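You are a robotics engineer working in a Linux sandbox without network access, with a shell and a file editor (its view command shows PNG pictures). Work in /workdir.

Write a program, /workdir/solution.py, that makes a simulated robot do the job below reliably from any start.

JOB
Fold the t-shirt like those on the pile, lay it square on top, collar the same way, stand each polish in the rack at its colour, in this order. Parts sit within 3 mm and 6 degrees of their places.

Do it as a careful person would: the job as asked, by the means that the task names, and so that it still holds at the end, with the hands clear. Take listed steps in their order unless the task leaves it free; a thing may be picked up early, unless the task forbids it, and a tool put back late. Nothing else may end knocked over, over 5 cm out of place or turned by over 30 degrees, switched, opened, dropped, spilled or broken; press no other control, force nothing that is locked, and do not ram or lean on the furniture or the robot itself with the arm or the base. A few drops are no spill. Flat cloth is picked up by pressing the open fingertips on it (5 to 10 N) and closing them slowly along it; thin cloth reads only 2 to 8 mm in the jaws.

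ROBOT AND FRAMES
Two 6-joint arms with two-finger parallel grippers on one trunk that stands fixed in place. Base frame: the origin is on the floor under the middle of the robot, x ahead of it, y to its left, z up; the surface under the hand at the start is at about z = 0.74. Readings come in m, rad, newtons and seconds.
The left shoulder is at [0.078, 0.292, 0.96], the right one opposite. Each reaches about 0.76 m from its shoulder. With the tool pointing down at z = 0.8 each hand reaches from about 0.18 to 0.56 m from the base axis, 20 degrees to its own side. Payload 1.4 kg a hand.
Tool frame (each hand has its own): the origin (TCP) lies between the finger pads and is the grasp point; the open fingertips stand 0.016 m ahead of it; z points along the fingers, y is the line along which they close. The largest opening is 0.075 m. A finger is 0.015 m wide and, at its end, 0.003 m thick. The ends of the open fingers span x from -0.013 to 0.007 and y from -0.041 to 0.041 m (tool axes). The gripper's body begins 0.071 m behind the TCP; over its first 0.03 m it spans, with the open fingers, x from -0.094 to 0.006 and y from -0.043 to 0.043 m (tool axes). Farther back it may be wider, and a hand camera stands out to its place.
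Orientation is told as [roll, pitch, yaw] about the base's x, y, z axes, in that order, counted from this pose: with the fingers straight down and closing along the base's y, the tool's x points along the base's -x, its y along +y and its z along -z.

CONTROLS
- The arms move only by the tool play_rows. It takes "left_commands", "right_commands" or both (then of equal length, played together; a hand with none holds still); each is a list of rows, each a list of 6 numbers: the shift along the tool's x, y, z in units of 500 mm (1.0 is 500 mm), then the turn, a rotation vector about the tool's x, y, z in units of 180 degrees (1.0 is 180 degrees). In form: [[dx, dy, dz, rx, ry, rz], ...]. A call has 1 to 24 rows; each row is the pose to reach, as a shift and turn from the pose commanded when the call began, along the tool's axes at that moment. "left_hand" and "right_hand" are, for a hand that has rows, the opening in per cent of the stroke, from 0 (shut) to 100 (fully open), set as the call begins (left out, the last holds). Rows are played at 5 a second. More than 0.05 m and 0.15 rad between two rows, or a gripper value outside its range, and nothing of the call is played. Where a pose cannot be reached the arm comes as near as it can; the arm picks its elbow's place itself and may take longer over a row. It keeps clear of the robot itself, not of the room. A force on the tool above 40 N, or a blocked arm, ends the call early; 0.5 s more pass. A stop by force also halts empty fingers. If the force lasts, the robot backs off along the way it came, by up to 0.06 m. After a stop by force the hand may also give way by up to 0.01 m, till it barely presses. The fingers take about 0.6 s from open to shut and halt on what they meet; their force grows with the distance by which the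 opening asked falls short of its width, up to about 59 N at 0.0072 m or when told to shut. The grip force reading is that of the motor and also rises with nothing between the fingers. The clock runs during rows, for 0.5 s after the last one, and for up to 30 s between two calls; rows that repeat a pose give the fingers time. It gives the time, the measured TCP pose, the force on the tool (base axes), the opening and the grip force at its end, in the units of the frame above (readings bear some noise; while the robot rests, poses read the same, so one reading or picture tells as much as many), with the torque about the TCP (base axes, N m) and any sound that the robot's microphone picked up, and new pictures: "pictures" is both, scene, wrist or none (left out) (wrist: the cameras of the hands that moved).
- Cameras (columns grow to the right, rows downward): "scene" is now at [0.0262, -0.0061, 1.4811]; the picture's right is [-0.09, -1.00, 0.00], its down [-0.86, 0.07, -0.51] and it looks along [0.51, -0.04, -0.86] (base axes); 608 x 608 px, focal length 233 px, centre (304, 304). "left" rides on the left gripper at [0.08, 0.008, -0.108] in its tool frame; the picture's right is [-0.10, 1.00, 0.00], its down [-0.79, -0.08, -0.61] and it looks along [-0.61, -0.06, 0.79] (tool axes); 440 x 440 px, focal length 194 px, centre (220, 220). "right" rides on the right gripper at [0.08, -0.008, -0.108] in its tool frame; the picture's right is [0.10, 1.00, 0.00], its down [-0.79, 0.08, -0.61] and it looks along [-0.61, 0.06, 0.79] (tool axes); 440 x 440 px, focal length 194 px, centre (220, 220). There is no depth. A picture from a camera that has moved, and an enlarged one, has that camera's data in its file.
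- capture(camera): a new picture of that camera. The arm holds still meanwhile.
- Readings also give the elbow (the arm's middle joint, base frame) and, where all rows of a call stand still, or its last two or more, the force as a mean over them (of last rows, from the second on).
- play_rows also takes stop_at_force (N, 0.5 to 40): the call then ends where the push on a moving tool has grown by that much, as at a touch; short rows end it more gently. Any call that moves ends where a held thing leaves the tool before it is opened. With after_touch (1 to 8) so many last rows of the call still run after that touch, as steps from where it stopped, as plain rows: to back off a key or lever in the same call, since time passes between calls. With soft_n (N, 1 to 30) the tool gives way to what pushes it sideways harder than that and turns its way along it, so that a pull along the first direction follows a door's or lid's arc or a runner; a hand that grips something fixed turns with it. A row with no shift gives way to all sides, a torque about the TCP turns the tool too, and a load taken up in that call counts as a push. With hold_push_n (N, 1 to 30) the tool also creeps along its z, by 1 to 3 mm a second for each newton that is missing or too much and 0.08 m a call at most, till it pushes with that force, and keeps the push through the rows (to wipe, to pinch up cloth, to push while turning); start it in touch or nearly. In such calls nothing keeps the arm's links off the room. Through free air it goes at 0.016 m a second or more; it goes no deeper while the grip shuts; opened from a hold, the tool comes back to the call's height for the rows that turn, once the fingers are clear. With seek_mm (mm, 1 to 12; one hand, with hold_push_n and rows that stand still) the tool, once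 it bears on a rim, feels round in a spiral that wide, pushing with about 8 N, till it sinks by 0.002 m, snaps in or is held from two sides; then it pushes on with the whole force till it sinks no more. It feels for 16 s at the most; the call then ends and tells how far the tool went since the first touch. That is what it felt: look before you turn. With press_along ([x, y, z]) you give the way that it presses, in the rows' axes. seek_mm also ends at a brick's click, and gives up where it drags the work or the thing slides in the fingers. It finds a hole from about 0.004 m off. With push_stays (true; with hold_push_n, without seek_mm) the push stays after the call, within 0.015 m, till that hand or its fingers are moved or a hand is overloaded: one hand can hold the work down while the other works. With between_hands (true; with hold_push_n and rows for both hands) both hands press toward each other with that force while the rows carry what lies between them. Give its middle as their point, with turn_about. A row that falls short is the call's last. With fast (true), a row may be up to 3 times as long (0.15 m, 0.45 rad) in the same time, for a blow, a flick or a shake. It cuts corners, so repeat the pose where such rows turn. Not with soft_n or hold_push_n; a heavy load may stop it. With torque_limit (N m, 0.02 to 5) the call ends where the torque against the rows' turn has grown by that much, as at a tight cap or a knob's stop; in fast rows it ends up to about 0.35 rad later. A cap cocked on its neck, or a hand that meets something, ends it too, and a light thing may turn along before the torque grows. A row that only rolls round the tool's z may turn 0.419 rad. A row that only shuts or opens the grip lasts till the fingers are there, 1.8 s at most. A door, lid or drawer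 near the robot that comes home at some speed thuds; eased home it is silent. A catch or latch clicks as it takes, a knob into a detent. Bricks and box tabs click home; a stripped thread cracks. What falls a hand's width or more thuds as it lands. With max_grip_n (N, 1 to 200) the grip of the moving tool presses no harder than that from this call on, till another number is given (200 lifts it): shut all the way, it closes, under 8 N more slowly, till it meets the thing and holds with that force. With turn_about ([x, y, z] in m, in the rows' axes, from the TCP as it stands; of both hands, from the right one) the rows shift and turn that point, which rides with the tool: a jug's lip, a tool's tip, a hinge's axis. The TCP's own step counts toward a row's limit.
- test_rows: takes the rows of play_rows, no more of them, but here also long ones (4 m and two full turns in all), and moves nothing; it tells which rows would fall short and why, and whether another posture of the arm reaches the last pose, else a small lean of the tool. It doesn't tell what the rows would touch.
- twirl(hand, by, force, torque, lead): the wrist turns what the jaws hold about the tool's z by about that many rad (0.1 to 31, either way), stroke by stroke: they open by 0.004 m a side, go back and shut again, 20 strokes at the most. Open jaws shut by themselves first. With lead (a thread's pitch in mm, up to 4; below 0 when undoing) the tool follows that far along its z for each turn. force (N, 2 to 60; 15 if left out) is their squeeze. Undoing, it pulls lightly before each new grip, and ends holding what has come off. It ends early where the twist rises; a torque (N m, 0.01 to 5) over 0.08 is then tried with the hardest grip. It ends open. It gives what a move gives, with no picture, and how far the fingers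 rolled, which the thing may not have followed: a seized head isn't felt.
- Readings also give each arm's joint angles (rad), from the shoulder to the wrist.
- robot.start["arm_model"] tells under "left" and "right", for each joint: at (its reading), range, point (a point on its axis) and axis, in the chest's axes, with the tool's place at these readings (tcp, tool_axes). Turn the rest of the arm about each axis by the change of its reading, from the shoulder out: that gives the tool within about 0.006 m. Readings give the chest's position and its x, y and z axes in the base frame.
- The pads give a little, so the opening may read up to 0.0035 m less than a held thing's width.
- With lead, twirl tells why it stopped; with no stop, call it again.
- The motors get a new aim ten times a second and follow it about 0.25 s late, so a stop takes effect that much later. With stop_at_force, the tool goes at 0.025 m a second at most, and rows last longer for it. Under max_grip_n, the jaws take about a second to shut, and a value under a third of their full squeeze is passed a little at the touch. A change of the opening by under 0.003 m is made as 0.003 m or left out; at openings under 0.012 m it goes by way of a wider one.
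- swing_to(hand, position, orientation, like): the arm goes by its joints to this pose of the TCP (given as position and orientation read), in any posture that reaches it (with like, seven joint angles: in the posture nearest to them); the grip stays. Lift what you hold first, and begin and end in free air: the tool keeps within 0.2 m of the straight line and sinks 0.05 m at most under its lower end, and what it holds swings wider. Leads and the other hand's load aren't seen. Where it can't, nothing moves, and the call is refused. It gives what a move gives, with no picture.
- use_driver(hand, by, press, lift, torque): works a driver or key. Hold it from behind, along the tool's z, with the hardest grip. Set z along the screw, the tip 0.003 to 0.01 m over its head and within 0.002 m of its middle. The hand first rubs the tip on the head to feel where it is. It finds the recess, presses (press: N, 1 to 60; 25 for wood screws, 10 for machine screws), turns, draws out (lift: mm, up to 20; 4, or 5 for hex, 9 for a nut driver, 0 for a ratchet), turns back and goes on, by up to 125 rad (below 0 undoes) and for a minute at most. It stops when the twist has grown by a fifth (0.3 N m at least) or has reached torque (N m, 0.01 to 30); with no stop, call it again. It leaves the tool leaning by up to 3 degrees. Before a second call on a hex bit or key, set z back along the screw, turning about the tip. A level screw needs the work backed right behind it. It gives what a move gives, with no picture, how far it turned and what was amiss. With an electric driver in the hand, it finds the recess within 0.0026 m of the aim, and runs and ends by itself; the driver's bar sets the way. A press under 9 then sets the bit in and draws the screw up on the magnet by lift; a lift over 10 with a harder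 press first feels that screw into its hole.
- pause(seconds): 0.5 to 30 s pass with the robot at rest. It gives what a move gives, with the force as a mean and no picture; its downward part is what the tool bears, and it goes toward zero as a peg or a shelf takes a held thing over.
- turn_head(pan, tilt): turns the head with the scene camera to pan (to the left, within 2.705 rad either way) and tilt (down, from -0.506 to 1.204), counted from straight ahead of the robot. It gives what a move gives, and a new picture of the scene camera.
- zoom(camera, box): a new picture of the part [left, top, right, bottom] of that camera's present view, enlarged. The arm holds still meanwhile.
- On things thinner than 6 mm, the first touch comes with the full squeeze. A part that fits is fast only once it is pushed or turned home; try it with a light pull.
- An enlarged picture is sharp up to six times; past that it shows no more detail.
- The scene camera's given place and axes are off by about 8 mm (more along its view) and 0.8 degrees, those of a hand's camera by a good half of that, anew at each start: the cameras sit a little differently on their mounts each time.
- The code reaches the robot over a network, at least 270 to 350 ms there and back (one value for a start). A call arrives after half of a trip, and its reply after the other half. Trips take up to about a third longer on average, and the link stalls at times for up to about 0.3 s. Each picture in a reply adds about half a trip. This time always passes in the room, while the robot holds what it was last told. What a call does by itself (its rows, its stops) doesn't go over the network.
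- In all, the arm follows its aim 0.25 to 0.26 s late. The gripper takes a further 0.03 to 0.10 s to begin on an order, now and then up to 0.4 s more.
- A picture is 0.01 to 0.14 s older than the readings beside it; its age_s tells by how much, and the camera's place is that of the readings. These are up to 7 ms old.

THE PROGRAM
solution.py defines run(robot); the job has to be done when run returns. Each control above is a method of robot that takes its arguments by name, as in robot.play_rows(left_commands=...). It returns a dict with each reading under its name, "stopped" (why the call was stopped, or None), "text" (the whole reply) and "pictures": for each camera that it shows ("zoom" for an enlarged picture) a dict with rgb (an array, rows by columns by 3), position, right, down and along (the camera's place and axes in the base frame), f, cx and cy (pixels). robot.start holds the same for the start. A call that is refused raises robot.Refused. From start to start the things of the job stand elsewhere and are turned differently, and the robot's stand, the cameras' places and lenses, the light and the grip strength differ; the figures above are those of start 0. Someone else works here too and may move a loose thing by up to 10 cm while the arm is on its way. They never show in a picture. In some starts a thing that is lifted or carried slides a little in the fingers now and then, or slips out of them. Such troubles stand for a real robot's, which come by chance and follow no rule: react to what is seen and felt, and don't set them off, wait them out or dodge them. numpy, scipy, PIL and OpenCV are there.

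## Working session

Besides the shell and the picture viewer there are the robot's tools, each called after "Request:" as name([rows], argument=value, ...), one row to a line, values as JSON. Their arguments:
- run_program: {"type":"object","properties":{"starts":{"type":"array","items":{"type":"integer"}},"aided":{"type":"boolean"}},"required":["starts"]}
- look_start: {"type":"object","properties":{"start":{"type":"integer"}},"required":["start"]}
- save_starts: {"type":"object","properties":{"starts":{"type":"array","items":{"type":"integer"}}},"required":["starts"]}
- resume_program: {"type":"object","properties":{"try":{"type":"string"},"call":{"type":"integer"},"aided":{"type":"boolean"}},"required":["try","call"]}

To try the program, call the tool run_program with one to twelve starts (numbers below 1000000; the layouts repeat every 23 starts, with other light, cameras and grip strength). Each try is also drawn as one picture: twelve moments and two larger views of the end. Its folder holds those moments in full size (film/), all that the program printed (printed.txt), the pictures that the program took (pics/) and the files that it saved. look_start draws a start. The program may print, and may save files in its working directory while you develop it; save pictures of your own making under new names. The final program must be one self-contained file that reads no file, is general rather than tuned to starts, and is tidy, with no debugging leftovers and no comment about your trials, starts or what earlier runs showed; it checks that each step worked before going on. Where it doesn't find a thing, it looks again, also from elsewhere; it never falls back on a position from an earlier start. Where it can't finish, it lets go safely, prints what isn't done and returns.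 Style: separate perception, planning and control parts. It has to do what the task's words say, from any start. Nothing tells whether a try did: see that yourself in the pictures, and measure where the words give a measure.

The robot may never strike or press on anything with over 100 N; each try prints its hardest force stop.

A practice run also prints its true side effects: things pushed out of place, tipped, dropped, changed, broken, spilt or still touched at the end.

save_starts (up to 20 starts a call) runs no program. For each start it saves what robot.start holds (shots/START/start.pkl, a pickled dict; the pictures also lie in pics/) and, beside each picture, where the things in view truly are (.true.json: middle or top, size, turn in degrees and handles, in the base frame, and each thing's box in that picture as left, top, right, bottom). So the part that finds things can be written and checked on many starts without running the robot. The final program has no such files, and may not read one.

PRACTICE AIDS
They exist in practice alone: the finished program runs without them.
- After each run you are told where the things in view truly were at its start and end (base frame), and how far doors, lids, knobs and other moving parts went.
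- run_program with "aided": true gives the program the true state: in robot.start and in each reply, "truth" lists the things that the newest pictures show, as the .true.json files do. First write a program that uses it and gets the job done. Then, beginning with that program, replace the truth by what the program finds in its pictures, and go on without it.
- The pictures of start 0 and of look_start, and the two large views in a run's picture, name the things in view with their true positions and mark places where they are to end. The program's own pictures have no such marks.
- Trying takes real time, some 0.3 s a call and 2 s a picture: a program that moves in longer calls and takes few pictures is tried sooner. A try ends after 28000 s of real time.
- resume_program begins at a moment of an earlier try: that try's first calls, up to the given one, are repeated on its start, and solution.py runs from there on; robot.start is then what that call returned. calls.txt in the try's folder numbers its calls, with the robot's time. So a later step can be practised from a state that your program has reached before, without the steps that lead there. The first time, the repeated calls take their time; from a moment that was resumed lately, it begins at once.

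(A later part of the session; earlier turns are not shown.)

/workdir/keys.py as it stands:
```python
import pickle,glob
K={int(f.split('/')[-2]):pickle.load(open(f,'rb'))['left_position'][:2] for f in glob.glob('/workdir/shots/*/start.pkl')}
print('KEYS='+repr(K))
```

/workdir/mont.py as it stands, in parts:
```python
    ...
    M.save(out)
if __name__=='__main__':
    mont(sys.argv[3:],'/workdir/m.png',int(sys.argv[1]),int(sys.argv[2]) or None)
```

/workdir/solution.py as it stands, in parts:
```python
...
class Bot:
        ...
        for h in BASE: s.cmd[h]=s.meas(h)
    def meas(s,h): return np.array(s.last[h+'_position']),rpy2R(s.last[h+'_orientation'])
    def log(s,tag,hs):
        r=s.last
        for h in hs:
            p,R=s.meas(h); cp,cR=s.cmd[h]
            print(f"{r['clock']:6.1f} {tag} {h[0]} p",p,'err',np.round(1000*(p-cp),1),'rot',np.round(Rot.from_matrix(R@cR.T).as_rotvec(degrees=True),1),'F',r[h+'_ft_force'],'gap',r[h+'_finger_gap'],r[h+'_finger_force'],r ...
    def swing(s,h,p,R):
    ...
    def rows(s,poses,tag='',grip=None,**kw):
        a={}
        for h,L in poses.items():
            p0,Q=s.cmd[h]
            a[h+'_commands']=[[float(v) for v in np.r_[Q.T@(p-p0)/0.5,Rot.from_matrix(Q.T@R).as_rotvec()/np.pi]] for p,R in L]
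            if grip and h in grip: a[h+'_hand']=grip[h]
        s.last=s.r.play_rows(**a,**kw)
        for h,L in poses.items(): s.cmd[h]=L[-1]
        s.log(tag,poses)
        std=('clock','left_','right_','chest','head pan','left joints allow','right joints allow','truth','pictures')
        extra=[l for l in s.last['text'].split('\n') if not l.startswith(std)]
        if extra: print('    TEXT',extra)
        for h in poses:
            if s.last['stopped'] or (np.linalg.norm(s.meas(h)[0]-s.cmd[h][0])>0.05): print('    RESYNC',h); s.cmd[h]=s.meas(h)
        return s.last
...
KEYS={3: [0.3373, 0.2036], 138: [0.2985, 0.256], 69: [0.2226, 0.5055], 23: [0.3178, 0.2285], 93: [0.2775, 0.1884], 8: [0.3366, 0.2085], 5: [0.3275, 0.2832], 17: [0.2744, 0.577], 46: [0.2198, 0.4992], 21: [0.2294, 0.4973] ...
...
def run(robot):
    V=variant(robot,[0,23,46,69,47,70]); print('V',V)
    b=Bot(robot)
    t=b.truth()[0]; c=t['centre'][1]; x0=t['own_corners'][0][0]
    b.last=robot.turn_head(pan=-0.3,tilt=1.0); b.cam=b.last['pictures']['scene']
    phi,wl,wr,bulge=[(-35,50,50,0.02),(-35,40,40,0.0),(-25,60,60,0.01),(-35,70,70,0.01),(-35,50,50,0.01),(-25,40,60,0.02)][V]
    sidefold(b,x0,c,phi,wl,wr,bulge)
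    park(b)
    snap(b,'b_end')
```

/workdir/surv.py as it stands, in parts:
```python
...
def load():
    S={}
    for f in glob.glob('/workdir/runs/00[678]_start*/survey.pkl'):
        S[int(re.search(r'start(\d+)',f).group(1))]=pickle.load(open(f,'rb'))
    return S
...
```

```bash
cd /workdir; cat > lib1.py <<'E'
import numpy as np, pickle, time, cv2
from scipy.spatial.transform import Rotation as Rot
from scipy import ndimage as ndi
np.set_printoptions(precision=4,suppress=True,linewidth=200)
R0=np.diag([-1.,1,-1]); TZ=0.74; H=['left','right']; UP=np.array([0,0,1.])
_print=print
def print(*a):
    with open('log.txt','a') as f: _print(*a,file=f)
BASE={'left':np.array([0.06,0.3]),'right':np.array([0.06,-0.3])}
def rpy2R(o): return Rot.from_euler('xyz',o).as_matrix()@R0
def unit(a): return np.array([np.cos(np.radians(a)),np.sin(np.radians(a))])
def ang(v): return np.degrees(np.arctan2(v[1],v[0]))
def plane(side,p): return ang(np.asarray(p)[:2]-BASE[side])
def att(az,tilt,yaw=None):
    """tool tilted toward azimuth az; yaw = heading before the tilt"""
    if yaw is None: yaw=az
    return Rot.from_euler('ZYZ',[az,-tilt,yaw-az],degrees=True).as_matrix()@R0
TIP=0.016
def params(side,p,R):
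    x,z=R[:,0],R[:,2]
    K=np.asarray(p)-0.044*x-(0.166+TIP)*z
    d=K[:2]-BASE[side]; a=np.arctan2(d[1],d[0])
    er=np.array([np.cos(a),np.sin(a),0]); et=np.array([-np.sin(a),np.cos(a),0])
    lean=np.arctan2(z@er,-z[2]); q5=np.arcsin(np.clip(z@et,-1,1))
    ax=-(np.cos(lean)*er+np.sin(lean)*UP)
    return np.array([a,np.hypot(*d),K[2],lean,q5,np.arctan2(-np.cross(ax,x)@z,ax@x)])
def fromparams(side,u):
    a,r,kz,lean,q5,q6=u
    er=np.array([np.cos(a),np.sin(a),0]); et=np.array([-np.sin(a),np.cos(a),0])
    z0=np.sin(lean)*er-np.cos(lean)*UP; ax=-(np.cos(lean)*er+np.sin(lean)*UP)
    z=np.cos(q5)*z0+np.sin(q5)*et
    x=np.cos(q6)*ax-np.sin(q6)*np.cross(z,ax)
    return np.r_[BASE[side]+r*er[:2],kz]+0.044*x+(0.166+TIP)*z,np.stack([x,np.cross(z,x),z],1)
def joints(side,p,R):
    a,r,kz,lean,q5,q6=params(side,p,R)
    wr=r-0.074*np.sin(lean)-0.02; wz=kz+0.074*np.cos(lean)-0.96
    D=np.hypot(wr,wz); L1,L2=0.264,0.2523
    q1=np.arctan2(wr,wz)-np.arccos(np.clip((L1*L1+D*D-L2*L2)/(2*L1*D),-1,1))
    q3=1.8108-q1-np.arctan2(wz-L1*np.cos(q1),wr-L1*np.sin(q1))
    return D,a,q1,q3,np.pi-lean-q1-q3,q5,q6
def okpose(side,p,R,dmax=0.5):
    D,a,q1,q3,q4,q5,q6=joints(side,p,R)
    return D<dmax and abs(q4)<1.4 and q3<2.9 and abs(q6)<2.0 and abs(q5)<1.4
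def auto(side,p,yaw=None,az=None,lo=0,dmax=0.5):
    p=np.array(p,float)
    if az is None: az=plane(side,p)
    for t in np.arange(lo,100,1.0):
        R=att(az,t,yaw)
        if okpose(side,p,R,dmax): return p,R
    print('UNREACH',side,p,yaw); return p,att(az,75,yaw)
def proj(p,P):
    d=np.asarray(P,float)-p['position']; z=d@p['along']
    return np.stack([p['cx']+p['f']*(d@p['right'])/z,p['cy']+p['f']*(d@p['down'])/z],-1)
class Bot:
    """poses are those of the fingertips"""
    def __init__(s,robot):
        s.r=robot; s.last=robot.start; s.cmd={h:s.meas(h) for h in BASE}; s.off=np.zeros(2)
    def meas(s,h):
        R=rpy2R(s.last[h+'_orientation']); return np.array(s.last[h+'_position'])+TIP*R[:,2],R
    def log(s,tag,hs):
        r=s.last
        for h in hs:
            p,R=s.meas(h); cp,cR=s.cmd[h]
            print(f"{r['clock']:6.1f} {tag} {h[0]} p",p,'err',np.round(1000*(p-cp),1),'rot',np.round(Rot.from_matrix(R@cR.T).as_rotvec(degrees=True),1),'F',r[h+'_ft_force'],'gap',r[h+'_finger_gap'],r[h+'_finger_force'],r['stopped'] or '')
    def rows(s,poses,tag='',grip=None,**kw):
        a={}
        for h,L in poses.items():
            p0,Q=s.cmd[h]
            a[h+'_commands']=[[float(v) for v in np.r_[Q.T@(p-TIP*R[:,2]-p0+TIP*Q[:,2])/0.5,Rot.from_matrix(Q.T@R).as_rotvec()/np.pi]] for p,R in L]
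            if grip and h in grip: a[h+'_hand']=float(min(100,grip[h]/0.75))
        s.last=s.r.play_rows(**a,**kw)
        for h,L in poses.items(): s.cmd[h]=L[-1]
        s.log(tag,poses)
        std=('clock','left_','right_','chest','head pan','left joints allow','right joints allow','truth','pictures')
        extra=[l for l in s.last['text'].split('\n') if not l.startswith(std)]
        if extra: print('    TEXT',extra)
        s.short=bool(s.last['stopped']) or 'out of reach' in s.last['text']
        if s.short:
            for h in poses: s.cmd[h]=s.meas(h)
        return s.last
    def move(s,way,tag='',step=0.03,turn=0.13,grip=None,**kw):
        out={h:[] for h in way}; prev={h:s.cmd[h] for h in way}
        for k in range(len(next(iter(way.values())))):
            n=1; T={}
            for h in way:
                p,R=way[h][k]; p=np.array(p,float); R=prev[h][1] if R is None else R; T[h]=(p,R)
                n=max(n,int(np.ceil(np.linalg.norm(p-prev[h][0])/min(step,0.047))),int(np.ceil(Rot.from_matrix(R@prev[h][1].T).magnitude()/turn)))
            for h in way:
                p,R=T[h]; rv=Rot.from_matrix(R@prev[h][1].T).as_rotvec()
                for i in range(1,n+1): out[h].append((prev[h][0]+(p-prev[h][0])*i/n,Rot.from_rotvec(rv*i/n).as_matrix()@prev[h][1]))
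                prev[h]=(p,R)
        N=len(next(iter(out.values())))
        for i in range(0,N,24):
            k2=dict(kw)
            if i+24<N: k2.pop('pictures',None)
            r=s.rows({h:L[i:i+24] for h,L in out.items()},tag,grip if i==0 else None,**k2)
            if s.short: break
        return r
    def hold(s,hs,n,tag='hold',**kw): return s.rows({h:[s.cmd[h]]*n for h in hs},tag,**kw)
    def truth(s,name='green t-shirt'): return [t for t in s.last.get('truth',[]) if t['name']==name]
    def look(s,c=(0.46,-0.27,0.74),k=0.55):
        half=int(k*s.cam['f'])
        u,v=proj(s.cam,c); u=np.clip(u,half,608-half); v=np.clip(v,half,608-half)
        r=s.r.zoom(camera='scene',box=[int(u-half),int(v-half),int(u+half),int(v+half)]); s.seen=r.get('truth',[])
        for t in s.seen:
            if t['name']=='green t-shirt': print('   truth',{k:v for k,v in t.items() if k not in('name','box','corners')})
        p=dict(r['pictures']['zoom']); p['position']=np.array(p['position'])+np.r_[s.off,0]
        return p
def path(b,goal,step=0.045):
    L={h:(params(h,*b.cmd[h]),params(h,np.array(p,float),R)) for h,(p,R) in goal.items()}
    for n in range(1,80):
        W={h:[fromparams(h,u0+(u1-u0)*i/n) for i in range(n+1)] for h,(u0,u1) in L.items()}
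        if all(np.linalg.norm(w[i+1][0]-w[i][0])<step and Rot.from_matrix(w[i+1][1]@w[i][1].T).magnitude()<0.14 for w in W.values() for i in range(n)): break
    return {h:w[1:] for h,w in W.items()}
def travel(b,goal,tag='travel',step=0.045,then=None,**kw):
    W=path(b,goal,step)
    if then: W={h:W[h]+then[h] for h in W}
    return b.move(W,tag,step=0.047,turn=0.145,**kw)
def topview(p,x0=0.1,x1=0.85,y0=-0.8,y1=0.2,res=0.0015,z=0.745):
    X,Y=np.meshgrid(np.arange(x1,x0,-res),np.arange(y1,y0,-res),indexing='ij')
    uv=proj(p,np.stack([X,Y,X*0+z],-1)).astype(np.float32)
    return cv2.remap(p['rgb'],uv[...,0],uv[...,1],cv2.INTER_LINEAR),X,Y
def green(im):
    f=im.astype(np.float32)
    return (f[...,1]-f[...,0]>0.09*f.sum(-1)+2)&(f[...,1]>f[...,2]+2)
def blob(p,near,z):
    im,X,Y=topview(p,z=z); m=ndi.binary_opening(ndi.binary_fill_holes(green(im)),iterations=2)
    lab,n=ndi.label(m); best=None
    for i in range(1,n+1):
        k=lab==i
        if k.sum()<3000: continue
        P=np.c_[X[k],Y[k]]; d=np.linalg.norm(P.mean(0)-near)
        if best is None or d<best[0]: best=(d,P)
    return best[1]
def snap(b,name,z=0.745):
    p=b.look(); im=topview(p,z=z)[0]
    for x in np.arange(0.1,0.81,0.1):
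        for y in np.arange(-0.8,0.21,0.1): cv2.circle(im,(int((0.2-y)/0.0015),int((0.85-x)/0.0015)),2,(255,0,0) if abs(y)<1e-6 or abs(x-0.5)<1e-6 else (255,255,0),-1)
    cv2.imwrite(name+'.png',im[...,::-1]); return p
def rect(P,guess):
    (cx,cy),(w,l),a=cv2.minAreaRect((P*1000).astype(np.float32))
    a=guess+(a-guess+45)%90-45
    u,n=unit(a),unit(a+90); s=P@u; o=P@n
    return a,u,n,s,o
def variant(robot,starts):
    for i,s in enumerate(starts):
        if abs(robot.start['left_position'][0]-KEYS[s][0])+abs(robot.start['left_position'][1]-KEYS[s][1])<0.002: return i
    return 0
def rsz(b,hs):
    for h in hs: b.cmd[h]=(b.meas(h)[0]-[0,0,0.002],b.cmd[h][1])
def squeeze(b,h,force=6,rows=6,pics=None):
    R=b.cmd[h][1]; z=R[:,2]; t=np.hypot(z[0],z[1])
    d=-UP-0.75*np.r_[z[:2],0]; d=[float(v) for v in R.T@d/np.linalg.norm(d)]
    b.hold([h],rows,'press',hold_push_n=force,press_along=d)
    b.hold([h],1,'pinch',hold_push_n=force,press_along=d,grip={h:0},**({'pictures':pics} if pics else {}))
    return R@np.array(d)
E
cat > mk.sh <<'E'
#!/bin/bash
cd /workdir; (cat ${LIB:-lib1.py}; python3 keys.py; cat "$@") > solution.py; python3 -m py_compile solution.py; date
E
cat > f1.py <<'E'
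CLEAR={'left':auto('left',[0.36,0.50,0.93],lo=10),'right':auto('right',[0.16,-0.64,0.93],lo=5)}
def sidefold(b,x0,c,phi=-25,wl=55,wr=55,bulge=0.01,far=0.445,dl=0.012,tl=35,taut=0.012,W=0.215):
    A=np.array([x0+dl,c-0.1075]); yl=-88
    pl,Rl=auto('left',np.r_[A,0.77],yl,az=yl)
    travel(b,{'right':auto('right',[0.55,-0.5,0.88])},'wait',grip={'right':wr})
    travel(b,{'left':(np.r_[A,0.79],Rl)},'above',grip={'left':wl},then={'left':[(np.r_[A,0.76],Rl),(np.r_[A,0.738],Rl)]})
    d=squeeze(b,'left')
    b.move({'left':[(b.cmd['left'][0]-0.07*d+[0.02,0.02,0],None)]},'up'); rsz(b,['left'])
    b.move({'left':[auto('left',np.r_[A+[0.06,0.12],0.79],yl,lo=30)]},'aside')
    b.look(); t=[t for t in b.seen if t['name']=='green t-shirt'][0]
    B=np.array([t['neck'][0]-0.484+far,t['neck'][1]-0.1075])
    Rr=auto('right',np.r_[B,0.765],dmax=0.508)[1]
    travel(b,{'right':(np.r_[B-[0.01,0],0.78],Rr)},'above',then={'right':[(np.r_[B,0.76],Rr),(np.r_[B,0.742],Rr)]})
    d=squeeze(b,'right')
    b.move({'right':[(b.cmd['right'][0]-0.07*d+[-0.05,0,0],None)]},'up'); rsz(b,['right'])
    y0={'left':yl,'right':plane('right',B)}
    D=far-dl-wl/2000+taut
    u=unit(phi); n=unit(phi+90)
    Hc=np.array([x0+0.005+0.1075*abs(u[1]),c+0.17-0.1075*u[0]])
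    def two(o,z,tr=0):
        out={}
        for h,s in (('left',dl+0.008),('right',dl+0.008+D)):
            p,R=auto(h,np.r_[Hc+s*u+o*n,z],y0[h]+phi)
            if h=='right': R=Rot.from_rotvec(np.r_[u,0]*np.radians(tr)).as_matrix()@R
            out[h]=(p,R)
        return out
    def go(L,tag,**kw): return b.move({h:[w[h] for w in L] for h in H},tag,**kw)
    nrev=W-0.1075; T=0.39
    top=two(nrev-(T-W),TZ+T); L=[]
    P0={h:b.cmd[h][0] for h in H}; P1={h:top[h][0] for h in H}
    for t in np.linspace(0.1,1,10):
        w={}
        for h in H:
            k=min(1,1.6*t) if h=='right' else t
            xy=(P0[h]+(P1[h]-P0[h])*k)[:2]; z=P0[h][2]+(P1[h][2]-P0[h][2])*t
            w[h]=auto(h,np.r_[xy,z],y0[h]+phi*t,lo=30 if h=='left' else 0)
        L.append(w)
    go(L,'lift',step=0.045,turn=0.14)
    go([two(nrev-(T-W)*(1-t),TZ+T-(T-W-0.005)*t) for t in np.linspace(1/8,1,8)]+
       [two(nrev-W*t-bulge*np.sin(np.pi*t),TZ+W+0.005-(W-0.007)*t+bulge*np.sin(np.pi*t),tl*t) for t in np.linspace(0.1,1,10)],'lay',step=0.04)
    b.move({'left':[b.cmd['left']]*2+[(b.cmd['left'][0]+[0,0,0.03],None),auto('left',b.cmd['left'][0]+[0.02,0.05,0.12],yl+phi)],
            'right':[b.cmd['right']]*2+[(b.cmd['right'][0]-0.04*b.cmd['right'][1][:,2],None),auto('right',b.cmd['right'][0]+[-0.03,-0.03,0.12])]},'away',step=0.045,grip={h:26 for h in H})
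    return Hc+0.245*u,phi
def strip(b,near,phi,name):
    P=blob(snap(b,name),near,0.748); a,u,n,s,o=rect(P,phi)
    s0=np.percentile(s,0.5); s1=np.percentile(s,99.8); sm=(s0+s1)/2
    ed=[(round(o[np.abs(s-s0-k)<0.01].max()-o[np.abs(s-s0-k)<0.01].min(),3)) for k in (0.04,0.12,0.245,0.33,0.42)]
    k=np.abs(s-sm)<0.015
    print('STRIP ang',a,'len',s1-s0,'box',o.max()-o.min(),'widths',ed)
    return a,sm*u+o[k].max()*n,sm*u+o[k].min()*n
E
cat > f2.py <<'E'
def best(h,p,az,tilt):
    """closing in the vertical plane through az"""
    c=[att(az,tilt,az+r) for r in (90,-90)]
    return min(c,key=lambda R:abs(params(h,p,R)[5]))
def halffold(b,a,EL,ER,tl,tr,w,psi,F):
    u,n=unit(a),unit(a+90); A={}; Rs={}; yaw={}
    A['left']=EL-n*(0.012 if tl=='across' else 0.02); A['right']=ER+n*(0.012 if tr=='across' else 0.02)
    yaw['left']=a if tl=='across' else a-90
    yaw['right']=a if tr=='across' else a+90
    for h in H: Rs[h]=auto(h,np.r_[A[h],0.77],yaw[h],az=a if abs(yaw[h]-a)<1 or h=='left' else None,dmax=0.508)[1]
    Q={h:A[h].copy() for h in H}
    travel(b,{h:(np.r_[A[h],0.80],Rs[h]) for h in H},'above',grip={h:w for h in H},then={h:[(np.r_[A[h],0.765],Rs[h]),(np.r_[A[h],0.745],Rs[h])] for h in H})
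    d={h:squeeze(b,h,pics='wrist') for h in H}
    b.move({h:[(b.cmd[h][0]-0.08*d[h]+np.r_[-0.02*u,0],None)] for h in H},'up'); rsz(b,H)
    D=np.linalg.norm(A['left']-A['right'])-sum(w/2000-0.005 for t in (tl,tr) if t=='across')+0.003
    M0=(A['left']+A['right'])/2; v=unit(psi); T=0.26
    def two(M,z,ps):
        return {h:auto(h,np.r_[M+s*D/2*unit(ps+90),z],yaw[h]+ps-a) for h,s in (('left',1),('right',-1))}
    def go(L,tag,**kw): return b.move({h:[w[h] for w in L] for h in H},tag,**kw)
    M1=F+0.235*v
    go([two(M0+(M1-M0)*t*t,0.79+(TZ+T-0.79)*min(1,1.3*t),a+(psi-a)*t*t) for t in np.linspace(0.125,1,8)],'lift',step=0.04,pictures='scene')
    go([two(M1+(F-M1)*t-0.015*np.sin(np.pi*t)*v,TZ+T-(T-0.018)*t,psi) for t in np.linspace(0.1,1,10)],'lay',step=0.04)
    b.move({h:[b.cmd[h]]*2+[(b.cmd[h][0]-0.03*b.cmd[h][1][:,2]+[0,0,0.01],None),(b.cmd[h][0]+[0,0,0.1],None)] for h in H},'away',step=0.045,grip={h:35 for h in H})
def packet(b,near,psi,name,z=0.752):
    P=blob(snap(b,name,z),near,z); a,u,n,s,o=rect(P,psi)
    print('PACKET ang',a,'len',s.max()-s.min(),'wid',o.max()-o.min(),'fill',len(P)*0.0015**2/(s.max()-s.min())/(o.max()-o.min()))
    om=(o.max()+o.min())/2
    return a,s[np.abs(o-om)<0.02].min()*u+om*n
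def deliver(b,a,G,pile,depth,tilt0,tilt1,T=0.255,extra=0.03):
    h='right'; pc=np.array(pile['centre'][:2]); ps=pile['yaw']+90; v=unit(ps); u=unit(a)
    F=pc-(0.122-depth)*v; top=0.783; L=0.244-depth
    def pose(xy,z,az,t):
        p=np.r_[xy,z]
        for e in np.arange(0,70,2.):
            R=Rot.from_rotvec(np.r_[unit(plane(h,p)-90),0]*np.radians(e)).as_matrix()@att(az,t,az+roll)
            if okpose(h,p,R): return p,R
        print('UNREACH',p,az,t); return p,att(az,t,az+roll)
    y=b.cmd[h][1][:,1]; roll=90 if y[:2]@u<0 else -90
    G1=G+0.12*u; S=F+(L+extra)*v
    W=[pose(G+(G1-G)*t,0.78+(top+T-depth-0.78)*t,a,tilt0) for t in np.linspace(0.125,1,8)]
    W+=[pose(G1+(S-G1)*t,top+T-depth,a+(ps-a)*t,tilt0) for t in np.linspace(0.1,1,10)]
    b.move({h:W},'carry',step=0.04,pictures='scene')
    b.move({h:[pose(S+(F-S)*t,top+T-depth-(T-depth-0.012)*min(1,1.05*t),ps,tilt0+(tilt1-tilt0)*t) for t in np.linspace(0.1,1,10)]},'lay',step=0.04)
    p,R=b.cmd[h]
    b.move({h:[(p,R)]*2+[(p-np.r_[0.05*v,-0.01],R),(p-np.r_[0.05*v,-0.08],R)]},'away',grip={h:40},step=0.03)
def grab(b,a,E,mode):
    h='right'; u=unit(a)
    if mode=='scoop':
        t=50; w=60; R=best(h,np.r_[E,0.76],a,t); lift=w/2000*np.sin(np.radians(t)); back=w/2000*np.cos(np.radians(t))
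        p=np.r_[E-(0.015-back)*u,TZ+lift]
        travel(b,{h:(p+[0,0,0.05],R)},'above',grip={h:w},then={h:[(p+[0,0,0.01],R),(p-[0,0,0.012],R)]})
        b.move({h:[(p+np.r_[0.05*u,-0.012],R)]},'scoop',step=0.012)
        b.move({h:[(p+np.r_[0.045*u,-0.02],R)]*4},'shut',grip={h:0},pictures='both')
        b.move({h:[(b.cmd[h][0]+[0,0,0.04],None)]},'up'); return E+0.05*u,0.05
    G=E+(0.018*u if mode=='edge' else 0); R=best(h,np.r_[G,0.76],a,0)
    R=auto(h,np.r_[G,0.77],ang(-R[:2,0]),dmax=0.505)[1]
    travel(b,{h:(np.r_[G,0.81],R)},'above',grip={h:75},then={h:[(np.r_[G,0.77],R),(np.r_[G,0.748],R)]})
    d=squeeze(b,h,pics='wrist')
    b.move({h:[(b.cmd[h][0]-0.07*d,None)]},'up'); rsz(b,[h]); return G,0.03
def run(robot):
    S=[0,23,46,69,92,115,138,161,47,70,93,116]
    V=variant(robot,S); print('V',V)
    b=Bot(robot)
    t=b.truth()[0]; c=t['centre'][1]; x0=t['own_corners'][0][0]
    b.last=robot.turn_head(pan=-0.3,tilt=1.0); b.cam=b.last['pictures']['scene']
    travel(b,CLEAR,'clear')
    P=blob(b.look(),[0.5,c],0.743); b.off=np.array([x0+0.262,c])-P.mean(0); print('off',b.off,P.min(0),P.max(0))
    pile=max([t for t in b.seen if 'folded' in t['name']],key=lambda t:t['centre'][2])
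    sk=[dict(),dict(taut=0.02),dict(bulge=0.0),dict(bulge=0.02),dict(wl=45,wr=45),dict(wl=70,wr=70),dict(W=0.225),dict(tl=0),dict(),dict(taut=0.02),dict(phi=-15),dict(phi=-15,W=0.225,bulge=0.0)][V]
    hk=[None,('across','across',50,'edge'),('across','along',50,'scoop'),('along','along',50,'edge'),('along','along',65,'scoop'),('across','across',65,'scoop'),None,('across','along',65,'edge'),None,('across','across',40,'edge'),('along','along',55,'scoop'),('along','along',70,'edge')][V]
    print(sk,hk)
    M,phi=sidefold(b,x0,c,**sk)
    travel(b,CLEAR,'clear')
    a,EL,ER=strip(b,M,phi,'a_strip')
    if hk is None:
        G,dep=grab(b,a,(EL+ER)/2,'mid'); deliver(b,a,G-0.12*unit(a),pile,0.025,0,40)
    else:
        psi,F=(10,np.array([0.41,-0.17])) if hk[3]=='scoop' else (-10,np.array([0.35,-0.12]))
        halffold(b,a,EL,ER,hk[0],hk[1],hk[2],psi,F)
        travel(b,CLEAR,'clear')
        a,E=packet(b,F+0.12*unit(psi),psi,'b_packet')
        G,dep=grab(b,a,E,hk[3]); deliver(b,a,G,pile,dep,45 if hk[3]=='scoop' else 10,45)
    travel(b,{'right':CLEAR['right']},'clear')
    snap(b,'c_end',0.79); b.look(pile['centre'],0.22)
E
./mk.sh f1.py f2.py; cat > fake.py <<'E'
"""kinematic dry run of solution.py: checks row limits and reach"""
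import numpy as np, pickle, sys, os, importlib, traceback
from scipy.spatial.transform import Rotation as Rot
import lib1 as L, surv
class Fake:
    class Refused(Exception): pass
    def __init__(s,start):
        s.start=pickle.load(open(f'/workdir/shots/{start}/start.pkl','rb')); s.sv=surv.load()[start%23]
        s.start['truth']=s.sv[0]['truth']
        s.p={h:(np.array(s.start[h+'_position']),L.rpy2R(s.start[h+'_orientation'])) for h in L.H}; s.t=0; s.gap={h:0.075 for h in L.H}
    def rep(s,**k):
        d={'clock':s.t,'stopped':None,'text':'clock','truth':s.sv[0]['truth'],'pictures':{}}
        for h in L.H:
            p,R=s.p[h]; d[h+'_position']=p; d[h+'_orientation']=Rot.from_matrix(R@L.R0).as_euler('xyz'); d[h+'_ft_force']=[0,0,0]; d[h+'_finger_gap']=max(0.004,s.gap[h]); d[h+'_finger_force']=0
        d.update(k); return d
    def turn_head(s,**k): return s.rep(pictures=s.sv[0]['pictures'])
    def zoom(s,**k): return s.rep(pictures={'zoom':s.sv[0]['pictures']['scene']})
    def play_rows(s,**k):
        for h in L.H:
            if h+'_commands' not in k: continue
            p0,Q=s.p[h]; prev=(p0,Q); n=len(k[h+'_commands']); assert 1<=n<=24
            if h+'_hand' in k: s.gap[h]=k[h+'_hand']*0.00075
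            bad=[]
            for r in k[h+'_commands']:
                p=p0+Q@np.array(r[:3])*0.5; R=Q@Rot.from_rotvec(np.array(r[3:])*np.pi).as_matrix(); m=3 if k.get('fast') else 1
                assert np.linalg.norm(p-prev[0])<=0.05*m and Rot.from_matrix(R@prev[1].T).magnitude()<=0.15*m,'row too long'
                tp=p+L.TIP*R[:,2]; D,a,q1,q3,q4,q5,q6=j=L.joints(h,tp,R); cam=p+R@[0.08,0,-0.108]
                if D>0.513 or abs(q4)>1.5 or abs(q6)>2.04 or abs(q5)>1.5 or D<0.2 or cam[2]<0.765: bad.append((np.round(tp,3),np.round(j,2),round(cam[2],3)))
                prev=(p,R)
            if bad: print('  t',round(s.t,1),h,len(bad),bad[-1])
            s.p[h]=prev
        s.t+=n*0.2+0.9; return s.rep()
if __name__=='__main__':
    os.chdir('/tmp'); sys.path.insert(0,'/workdir'); import solution
    for st in map(int,sys.argv[1:]):
        open('log.txt','w'); f=Fake(st); print('start',st)
        if hasattr(solution,'strip'):
            x0=f.start['truth'][0]['own_corners'][0][0]
            solution.strip=lambda b,M,phi,n:(phi,M+0.1075*L.unit(phi+90),M-0.1075*L.unit(phi+90))
            solution.packet=lambda b,near,psi,n:(psi,near-0.12*L.unit(psi))
        try: solution.run(f)
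        except Exception: traceback.print_exc()
        print('  time',round(f.t),[l for l in open('log.txt') if 'UNREACH' in l][:3])
E
python3 fake.py 0 23 46 69 92 115 138 161 47 70 93 116
```

```text
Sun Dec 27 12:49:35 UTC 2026
start 0
  t 17.8 left 1 (array([ 0.297, -0.25 ,  0.804]), array([ 0.52, -1.14,  1.34,  0.34,  1.02, -0.18, -0.36]), np.float64(0.878))
  t 53.2 right 5 (array([ 0.623, -0.557,  1.015]), array([ 0.66, -0.36,  1.08,  0.24,  1.82, -0.  ,  2.02]), np.float64(1.139))
  t 58.9 right 10 (array([ 0.375, -0.578,  0.797]), array([ 0.27, -0.9 ,  0.41,  2.3 , -0.01,  0.57,  2.43]), np.float64(0.892))
  t 61.8 right 7 (array([ 0.326, -0.583,  0.877]), array([ 0.27, -1.04,  0.12,  2.26,  0.42,  0.62,  2.59]), np.float64(0.972))
  t 64.1 right 4 (array([ 0.286, -0.61 ,  0.872]), array([ 0.3 , -1.09,  0.15,  2.14,  0.56,  0.51,  2.12]), np.float64(0.956))
  time 69 ['UNREACH [ 0.6234 -0.5568  1.013 ] 5.0 0\n', 'UNREACH [ 0.5986 -0.5589  0.9901] 5.0 4.0\n', 'UNREACH [ 0.5738 -0.5611  0.9672] 5.0 8.0\n']
start 23
  t 17.8 left 1 (array([ 0.297, -0.25 ,  0.804]), array([ 0.52, -1.14,  1.34,  0.34,  1.02, -0.18, -0.36]), np.float64(0.878))
  t 55.1 left 2 (array([ 0.589, -0.09 ,  0.82 ]), array([ 0.52, -0.66,  1.4 ,  0.24,  0.85,  0.14,  0.18]), np.float64(0.868))
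  t 84.3 right 3 (array([ 0.623, -0.557,  1.01 ]), array([ 0.62, -0.39,  1.06,  0.24,  1.69,  0.08,  2.04]), np.float64(1.132))
  t 86.4 right 10 (array([ 0.38 , -0.578,  0.797]), array([ 0.26, -0.92,  0.44,  2.34, -0.13,  0.64,  2.41]), np.float64(0.885))
  t 89.3 right 7 (array([ 0.331, -0.582,  0.877]), array([ 0.26, -1.06,  0.13,  2.31,  0.32,  0.7 ,  2.58]), np.float64(0.965))
  t 91.6 right 4 (array([ 0.291, -0.61 ,  0.87 ]), array([ 0.29, -1.1 ,  0.15,  2.18,  0.48,  0.57,  2.11]), np.float64(0.946))
  time 97 ['UNREACH [ 0.6234 -0.5568  1.008 ] 5.0 10\n', 'UNREACH [ 0.5991 -0.5589  0.9856] 5.0 13.5\n', 'UNREACH [ 0.5748 -0.561   0.9633] 5.0 17.0\n']
start 46
  t 18.0 left 1 (array([ 0.297, -0.25 ,  0.804]), array([ 0.52, -1.14,  1.34,  0.34,  1.02, -0.18, -0.36]), np.float64(0.878))
  t 55.3 left 2 (array([ 0.589, -0.09 ,  0.82 ]), array([ 0.52, -0.66,  1.4 ,  0.24,  0.85,  0.14,  0.18]), np.float64(0.868))
  t 64.0 left 1 (array([ 0.396, -0.088,  0.86 ]), array([ 0.52, -0.79,  1.26,  0.24,  1.55, -0.01,  0.96]), np.float64(0.98))
  t 65.9 left 1 (array([ 0.414, -0.061,  0.863]), array([ 0.51, -0.72,  1.15,  0.45,  1.45, -0.01,  0.92]), np.float64(0.983))
  t 71.2 right 2 (array([ 0.414, -0.169,  0.815]), array([ 0.18,  0.62,  0.3 ,  2.65, -0.63, -0.34,  1.27]), np.float64(0.895))
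  t 76.9 right 2 (array([ 0.414, -0.169,  0.753]), array([ 0.19,  0.62,  0.64,  2.64, -0.96, -0.34,  1.27]), np.float64(0.833))
  t 78.2 right 1 (array([ 0.424, -0.168,  0.753]), array([ 0.2 ,  0.61,  0.65,  2.6 , -0.94, -0.33,  1.28]), np.float64(0.833))
  t 90.5 right 10 (array([ 0.4  , -0.576,  0.797]), array([ 0.27, -0.86,  0.46,  2.3 , -0.15,  0.61,  2.35]), np.float64(0.885))
  t 95.2 right 7 (array([ 0.35 , -0.581,  0.877]), array([ 0.27, -1.  ,  0.15,  2.29,  0.27,  0.68,  2.51]), np.float64(0.965))
  t 97.5 right 4 (array([ 0.309, -0.61 ,  0.87 ]), array([ 0.3 , -1.05,  0.17,  2.16,  0.44,  0.55,  2.05]), np.float64(0.947))
  time 103 ['UNREACH [ 0.5565 -0.5626  0.9272] 5.0 45.0\n', 'UNREACH [ 0.5342 -0.5646  0.9069] 5.0 45.0\n', 'UNREACH [ 0.5118 -0.5665  0.8867] 5.0 45.0\n']
start 69
  t 18.0 left 1 (array([ 0.297, -0.25 ,  0.804]), array([ 0.52, -1.14,  1.34,  0.34,  1.02, -0.18, -0.36]), np.float64(0.878))
  t 55.7 left 2 (array([ 0.582, -0.096,  0.821]), array([ 0.52, -0.76,  1.42,  0.24,  0.95,  0.17, -1.29]), np.float64(0.927))
  t 85.3 right 3 (array([ 0.623, -0.557,  1.01 ]), array([ 0.62, -0.39,  1.06,  0.24,  1.69,  0.08,  2.04]), np.float64(1.132))
  t 87.4 right 10 (array([ 0.38 , -0.578,  0.797]), array([ 0.26, -0.92,  0.44,  2.34, -0.13,  0.64,  2.41]), np.float64(0.885))
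  t 90.3 right 7 (array([ 0.331, -0.582,  0.877]), array([ 0.26, -1.06,  0.13,  2.31,  0.32,  0.7 ,  2.58]), np.float64(0.965))
  t 92.6 right 4 (array([ 0.291, -0.61 ,  0.87 ]), array([ 0.29, -1.1 ,  0.15,  2.18,  0.48,  0.57,  2.11]), np.float64(0.946))
  time 98 ['UNREACH [ 0.6234 -0.5568  1.008 ] 5.0 10\n', 'UNREACH [ 0.5991 -0.5589  0.9856] 5.0 13.5\n', 'UNREACH [ 0.5748 -0.561   0.9633] 5.0 17.0\n']
start 92
  t 18.0 left 1 (array([ 0.297, -0.25 ,  0.804]), array([ 0.52, -1.14,  1.34,  0.34,  1.02, -0.18, -0.36]), np.float64(0.878))
  t 55.7 left 2 (array([ 0.582, -0.096,  0.821]), array([ 0.52, -0.76,  1.42,  0.24,  0.95,  0.17, -1.29]), np.float64(0.927))
  t 64.2 left 1 (array([ 0.395, -0.082,  0.86 ]), array([ 0.52, -0.9 ,  1.26,  0.24,  1.52,  0.01, -0.5 ]), np.float64(0.975))
  t 66.1 left 1 (array([ 0.414, -0.054,  0.863]), array([ 0.51, -0.83,  1.16,  0.43,  1.43,  0.01, -0.48]), np.float64(0.978))
  t 71.4 right 2 (array([ 0.414, -0.169,  0.815]), array([ 0.18,  0.62,  0.3 ,  2.65, -0.63, -0.34,  1.27]), np.float64(0.895))
  t 77.1 right 2 (array([ 0.414, -0.169,  0.753]), array([ 0.19,  0.62,  0.64,  2.64, -0.96, -0.34,  1.27]), np.float64(0.833))
  t 78.4 right 1 (array([ 0.424, -0.168,  0.753]), array([ 0.2 ,  0.61,  0.65,  2.6 , -0.94, -0.33,  1.28]), np.float64(0.833))
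  t 90.7 right 10 (array([ 0.4  , -0.576,  0.797]), array([ 0.27, -0.86,  0.46,  2.3 , -0.15,  0.61,  2.35]), np.float64(0.885))
  t 95.4 right 7 (array([ 0.35 , -0.581,  0.877]), array([ 0.27, -1.  ,  0.15,  2.29,  0.27,  0.68,  2.51]), np.float64(0.965))
  t 97.7 right 4 (array([ 0.309, -0.61 ,  0.87 ]), array([ 0.3 , -1.05,  0.17,  2.16,  0.44,  0.55,  2.05]), np.float64(0.947))
  time 103 ['UNREACH [ 0.5565 -0.5626  0.9272] 5.0 45.0\n', 'UNREACH [ 0.5342 -0.5646  0.9069] 5.0 45.0\n', 'UNREACH [ 0.5118 -0.5665  0.8867] 5.0 45.0\n']
start 115
  t 0 left 1 (array([0.316, 0.255, 1.01 ]), array([ 0.42, -0.15,  0.14,  1.5 ,  1.51,  0.01,  0.18]), np.float64(1.134))
  t 18.0 left 1 (array([ 0.297, -0.25 ,  0.804]), array([ 0.52, -1.14,  1.34,  0.34,  1.02, -0.18, -0.36]), np.float64(0.878))
  t 55.3 left 2 (array([ 0.589, -0.09 ,  0.82 ]), array([ 0.52, -0.66,  1.4 ,  0.24,  0.85,  0.14,  0.18]), np.float64(0.868))
  t 64.4 left 1 (array([ 0.398, -0.102,  0.86 ]), array([ 0.52, -0.8 ,  1.27,  0.24,  1.51, -0.01,  0.97]), np.float64(0.978))
  t 66.3 left 1 (array([ 0.423, -0.065,  0.864]), array([ 0.51, -0.72,  1.15,  0.44,  1.42, -0.01,  0.92]), np.float64(0.982))
  t 70.6 right 2 (array([ 0.414, -0.169,  0.815]), array([ 0.18,  0.62,  0.3 ,  2.65, -0.63, -0.34,  1.27]), np.float64(0.895))
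  t 76.3 right 2 (array([ 0.414, -0.169,  0.753]), array([ 0.19,  0.62,  0.64,  2.64, -0.96, -0.34,  1.27]), np.float64(0.833))
  t 77.6 right 1 (array([ 0.424, -0.168,  0.753]), array([ 0.2 ,  0.61,  0.65,  2.6 , -0.94, -0.33,  1.28]), np.float64(0.833))
  t 89.9 right 10 (array([ 0.4  , -0.576,  0.797]), array([ 0.27, -0.86,  0.46,  2.3 , -0.15,  0.61,  2.35]), np.float64(0.885))
  t 94.6 right 7 (array([ 0.35 , -0.581,  0.877]), array([ 0.27, -1.  ,  0.15,  2.29,  0.27,  0.68,  2.51]), np.float64(0.965))
  t 96.9 right 4 (array([ 0.309, -0.61 ,  0.87 ]), array([ 0.3 , -1.05,  0.17,  2.16,  0.44,  0.55,  2.05]), np.float64(0.947))
  time 102 ['UNREACH [ 0.5565 -0.5626  0.9272] 5.0 45.0\n', 'UNREACH [ 0.5342 -0.5646  0.9069] 5.0 45.0\n', 'UNREACH [ 0.5118 -0.5665  0.8867] 5.0 45.0\n']
start 138
  t 0 left 1 (array([0.306, 0.266, 1.01 ]), array([ 0.41, -0.12,  0.1 ,  1.54,  1.51,  0.01,  0.15]), np.float64(1.135))
  t 18.0 left 1 (array([ 0.297, -0.25 ,  0.804]), array([ 0.52, -1.14,  1.34,  0.34,  1.02, -0.18, -0.36]), np.float64(0.878))
  t 53.4 right 5 (array([ 0.623, -0.557,  1.015]), array([ 0.66, -0.36,  1.08,  0.24,  1.82, -0.  ,  2.02]), np.float64(1.139))
  t 59.1 right 10 (array([ 0.375, -0.578,  0.797]), array([ 0.27, -0.9 ,  0.41,  2.3 , -0.01,  0.57,  2.43]), np.float64(0.892))
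  t 62.0 right 7 (array([ 0.326, -0.583,  0.877]), array([ 0.27, -1.04,  0.12,  2.26,  0.42,  0.62,  2.59]), np.float64(0.972))
  t 64.3 right 4 (array([ 0.286, -0.61 ,  0.872]), array([ 0.3 , -1.09,  0.15,  2.14,  0.56,  0.51,  2.12]), np.float64(0.956))
  time 70 ['UNREACH [ 0.6234 -0.5568  1.013 ] 5.0 0\n', 'UNREACH [ 0.5986 -0.5589  0.9901] 5.0 4.0\n', 'UNREACH [ 0.5738 -0.5611  0.9672] 5.0 8.0\n']
start 161
  t 18.0 left 1 (array([ 0.297, -0.25 ,  0.804]), array([ 0.52, -1.14,  1.34,  0.34,  1.02, -0.18, -0.36]), np.float64(0.878))
  t 54.7 left 2 (array([ 0.589, -0.09 ,  0.82 ]), array([ 0.52, -0.66,  1.4 ,  0.24,  0.85,  0.14,  0.18]), np.float64(0.868))
  t 84.5 right 3 (array([ 0.623, -0.557,  1.01 ]), array([ 0.62, -0.39,  1.06,  0.24,  1.69,  0.08,  2.04]), np.float64(1.132))
  t 86.6 right 10 (array([ 0.38 , -0.578,  0.797]), array([ 0.26, -0.92,  0.44,  2.34, -0.13,  0.64,  2.41]), np.float64(0.885))
  t 89.5 right 7 (array([ 0.331, -0.582,  0.877]), array([ 0.26, -1.06,  0.13,  2.31,  0.32,  0.7 ,  2.58]), np.float64(0.965))
  t 91.8 right 4 (array([ 0.291, -0.61 ,  0.87 ]), array([ 0.29, -1.1 ,  0.15,  2.18,  0.48,  0.57,  2.11]), np.float64(0.946))
  time 97 ['UNREACH [ 0.6234 -0.5568  1.008 ] 5.0 10\n', 'UNREACH [ 0.5991 -0.5589  0.9856] 5.0 13.5\n', 'UNREACH [ 0.5748 -0.561   0.9633] 5.0 17.0\n']
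start 47
  t 61.2 right 1 (array([ 0.33 , -0.549,  0.797]), array([ 0.19, -0.83,  0.23,  2.64, -0.32,  0.38,  2.07]), np.float64(0.892))
  t 64.5 right 7 (array([ 0.281, -0.538,  0.877]), array([ 0.19, -0.98, -0.24,  2.63,  0.22,  0.46,  2.21]), np.float64(0.972))
  t 66.8 right 1 (array([ 0.274, -0.548,  0.876]), array([ 0.2 , -0.99, -0.21,  2.58,  0.26,  0.44,  2.1 ]), np.float64(0.967))
  time 72 ['UNREACH [ 0.3545 -0.554   0.807 ] -12.0 36.0\n', 'UNREACH [ 0.3301 -0.5488  0.795 ] -12.0 40.0\n']
start 70
  t 55.1 left 2 (array([ 0.533, -0.088,  0.822]), array([ 0.52, -0.71,  1.36,  0.24,  1.05,  0.13,  0.24]), np.float64(0.892))
  t 86.4 right 1 (array([ 0.335, -0.55 ,  0.797]), array([ 0.18, -0.85,  0.27,  2.69, -0.5 ,  0.44,  2.06]), np.float64(0.885))
  t 89.5 right 7 (array([ 0.286, -0.539,  0.877]), array([ 0.18, -1.  , -0.24,  2.69,  0.08,  0.53,  2.19]), np.float64(0.965))
  t 91.8 right 1 (array([ 0.279, -0.55 ,  0.875]), array([ 0.19, -1.01, -0.22,  2.64,  0.13,  0.5 ,  2.08]), np.float64(0.959))
  time 97 ['UNREACH [ 0.3589 -0.5549  0.8067] -12.0 41.5\n', 'UNREACH [ 0.335  -0.5499  0.795 ] -12.0 45.0\n']
start 93
  t 64.2 left 1 (array([ 0.395, -0.082,  0.86 ]), array([ 0.52, -0.9 ,  1.26,  0.24,  1.52,  0.01, -0.5 ]), np.float64(0.975))
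  t 66.1 left 1 (array([ 0.414, -0.054,  0.863]), array([ 0.51, -0.83,  1.16,  0.43,  1.43,  0.01, -0.48]), np.float64(0.978))
  t 71.4 right 2 (array([ 0.414, -0.169,  0.815]), array([ 0.18,  0.62,  0.3 ,  2.65, -0.63, -0.34,  1.27]), np.float64(0.895))
  t 77.1 right 2 (array([ 0.414, -0.169,  0.753]), array([ 0.19,  0.62,  0.64,  2.64, -0.96, -0.34,  1.27]), np.float64(0.833))
  t 78.4 right 1 (array([ 0.424, -0.168,  0.753]), array([ 0.2 ,  0.61,  0.65,  2.6 , -0.94, -0.33,  1.28]), np.float64(0.833))
  t 90.7 right 1 (array([ 0.355, -0.554,  0.797]), array([ 0.19, -0.8 ,  0.31,  2.63, -0.49,  0.41,  2.02]), np.float64(0.885))
  t 93.6 right 7 (array([ 0.306, -0.544,  0.877]), array([ 0.18, -0.93, -0.18,  2.65,  0.03,  0.49,  2.13]), np.float64(0.965))
  t 95.9 right 1 (array([ 0.298, -0.554,  0.875]), array([ 0.2 , -0.95, -0.16,  2.6 ,  0.08,  0.46,  2.02]), np.float64(0.959))
  time 101 ['UNREACH [ 0.3546 -0.554   0.795 ] -12.0 45.0\n']
start 116
  t 87.0 right 1 (array([ 0.335, -0.55 ,  0.797]), array([ 0.18, -0.85,  0.27,  2.69, -0.5 ,  0.44,  2.06]), np.float64(0.885))
  t 90.1 right 7 (array([ 0.286, -0.539,  0.877]), array([ 0.18, -1.  , -0.24,  2.69,  0.08,  0.53,  2.19]), np.float64(0.965))
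  t 92.4 right 1 (array([ 0.279, -0.55 ,  0.875]), array([ 0.19, -1.01, -0.22,  2.64,  0.13,  0.5 ,  2.08]), np.float64(0.959))
  time 97 ['UNREACH [ 0.3589 -0.5549  0.8067] -12.0 41.5\n', 'UNREACH [ 0.335  -0.5499  0.795 ] -12.0 45.0\n']
```

```bash
cd /workdir; python3 - <<'E'
s=open('f2.py').read()
s=s.replace("""    c=[att(az,tilt,az+r) for r in (90,-90)]
    return min(c,key=lambda R:abs(params(h,p,R)[5]))
""","""    for r in range(-90,0,2):
        R=att(az,tilt,az+r)
        if abs(params(h,p,R)[5])<1.93: return R,r
""")
s=s.replace("""    y=b.cmd[h][1][:,1]; roll=90 if y[:2]@u<0 else -90
""","""    roll=b.roll
""")
s=s.replace("R=best(h,np.r_[E,0.76],a,t);","R,b.roll=best(h,np.r_[E,0.76],a,t);")
s=s.replace("""R=best(h,np.r_[G,0.76],a,0)
    R=auto(h,np.r_[G,0.77],ang(-R[:2,0]),dmax=0.505)[1]""","""R,b.roll=best(h,np.r_[G,0.76],a,0)
    R=auto(h,np.r_[G,0.80],a+b.roll,dmax=0.505)[1]; print('roll',b.roll)""")
s=s.replace("(b.cmd[h][0]+[0,0,0.1],None)] for h in H},'away'","auto(h,b.cmd[h][0]+[0,0,0.1],yaw[h]+psi-a)] for h in H},'away'")
s=s.replace("(10,np.array([0.41,-0.17])) if hk[3]=='scoop' else (-10,np.array([0.35,-0.12]))","(5,np.array([0.425,-0.18])) if hk[3]=='scoop' else (0,np.array([0.38,-0.16]))")
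s=s.replace("np.r_[-0.02*u,0],None)] for h in H},'up')","np.r_[-0.03*u,0],None)] for h in H},'up')")
open('f2.py','w').write(s)
E
./mk.sh f1.py f2.py; python3 fake.py 0 23 46 69 47 70 93 | grep -v "left 1 "
```

```text
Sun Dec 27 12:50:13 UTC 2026
start 0
  t 52.8 right 1 (array([ 0.441, -0.127,  0.811]), array([ 0.39,  0.33,  0.6 ,  1.66,  0.88, -0.  , -2.06]), np.float64(0.935))
  time 65 ['UNREACH [ 0.4413 -0.1266  0.8091] -25 0\n', 'UNREACH [ 0.4549 -0.1329  0.8383] -25 0\n', 'UNREACH [ 0.4685 -0.1393  0.8674] -25 0\n']
start 23
  time 94 []
start 46
  t 71.2 right 5 (array([ 0.429, -0.18 ,  0.753]), array([ 0.17,  0.27,  0.65,  2.7 , -1.08, -0.14, -1.69]), np.float64(0.833))
  t 75.5 right 2 (array([ 0.449, -0.178,  0.753]), array([ 0.19,  0.25,  0.66,  2.63, -1.01, -0.13, -1.68]), np.float64(0.833))
  time 92 []
start 69
  time 94 []
start 47
  t 52.8 right 4 (array([ 0.419, -0.139,  0.869]), array([ 0.39,  0.32,  0.43,  1.68,  1.03,  0.  , -2.05]), np.float64(0.993))
  time 68 ['UNREACH [ 0.3913 -0.1266  0.8091] -25 0\n', 'UNREACH [ 0.4049 -0.1329  0.8383] -25 0\n', 'UNREACH [ 0.4185 -0.1393  0.8674] -25 0\n']
start 70
  time 94 []
start 93
  t 71.2 right 5 (array([ 0.429, -0.18 ,  0.753]), array([ 0.17,  0.27,  0.65,  2.7 , -1.08, -0.14, -1.69]), np.float64(0.833))
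  t 75.5 right 2 (array([ 0.449, -0.178,  0.753]), array([ 0.19,  0.25,  0.66,  2.63, -1.01, -0.13, -1.68]), np.float64(0.833))
  time 96 []
```

```bash
cd /workdir; python3 - <<'E'
s=open('f2.py').read()
s=s.replace("T=0.255,extra=0.03):","T=0.255,extra=0.03,fwd=0.12):").replace("G1=G+0.12*u","G1=G+fwd*u")
s=s.replace("deliver(b,a,G-0.12*unit(a),pile,0.025,0,40)","deliver(b,a,G,pile,0.025,0,40,fwd=0)")
open('f2.py','w').write(s)
E
./mk.sh f1.py f2.py; python3 fake.py 0 47 | grep -v "left 1 "
```

```text
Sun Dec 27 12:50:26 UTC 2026
start 0
  time 64 []
start 47
  time 68 []
```

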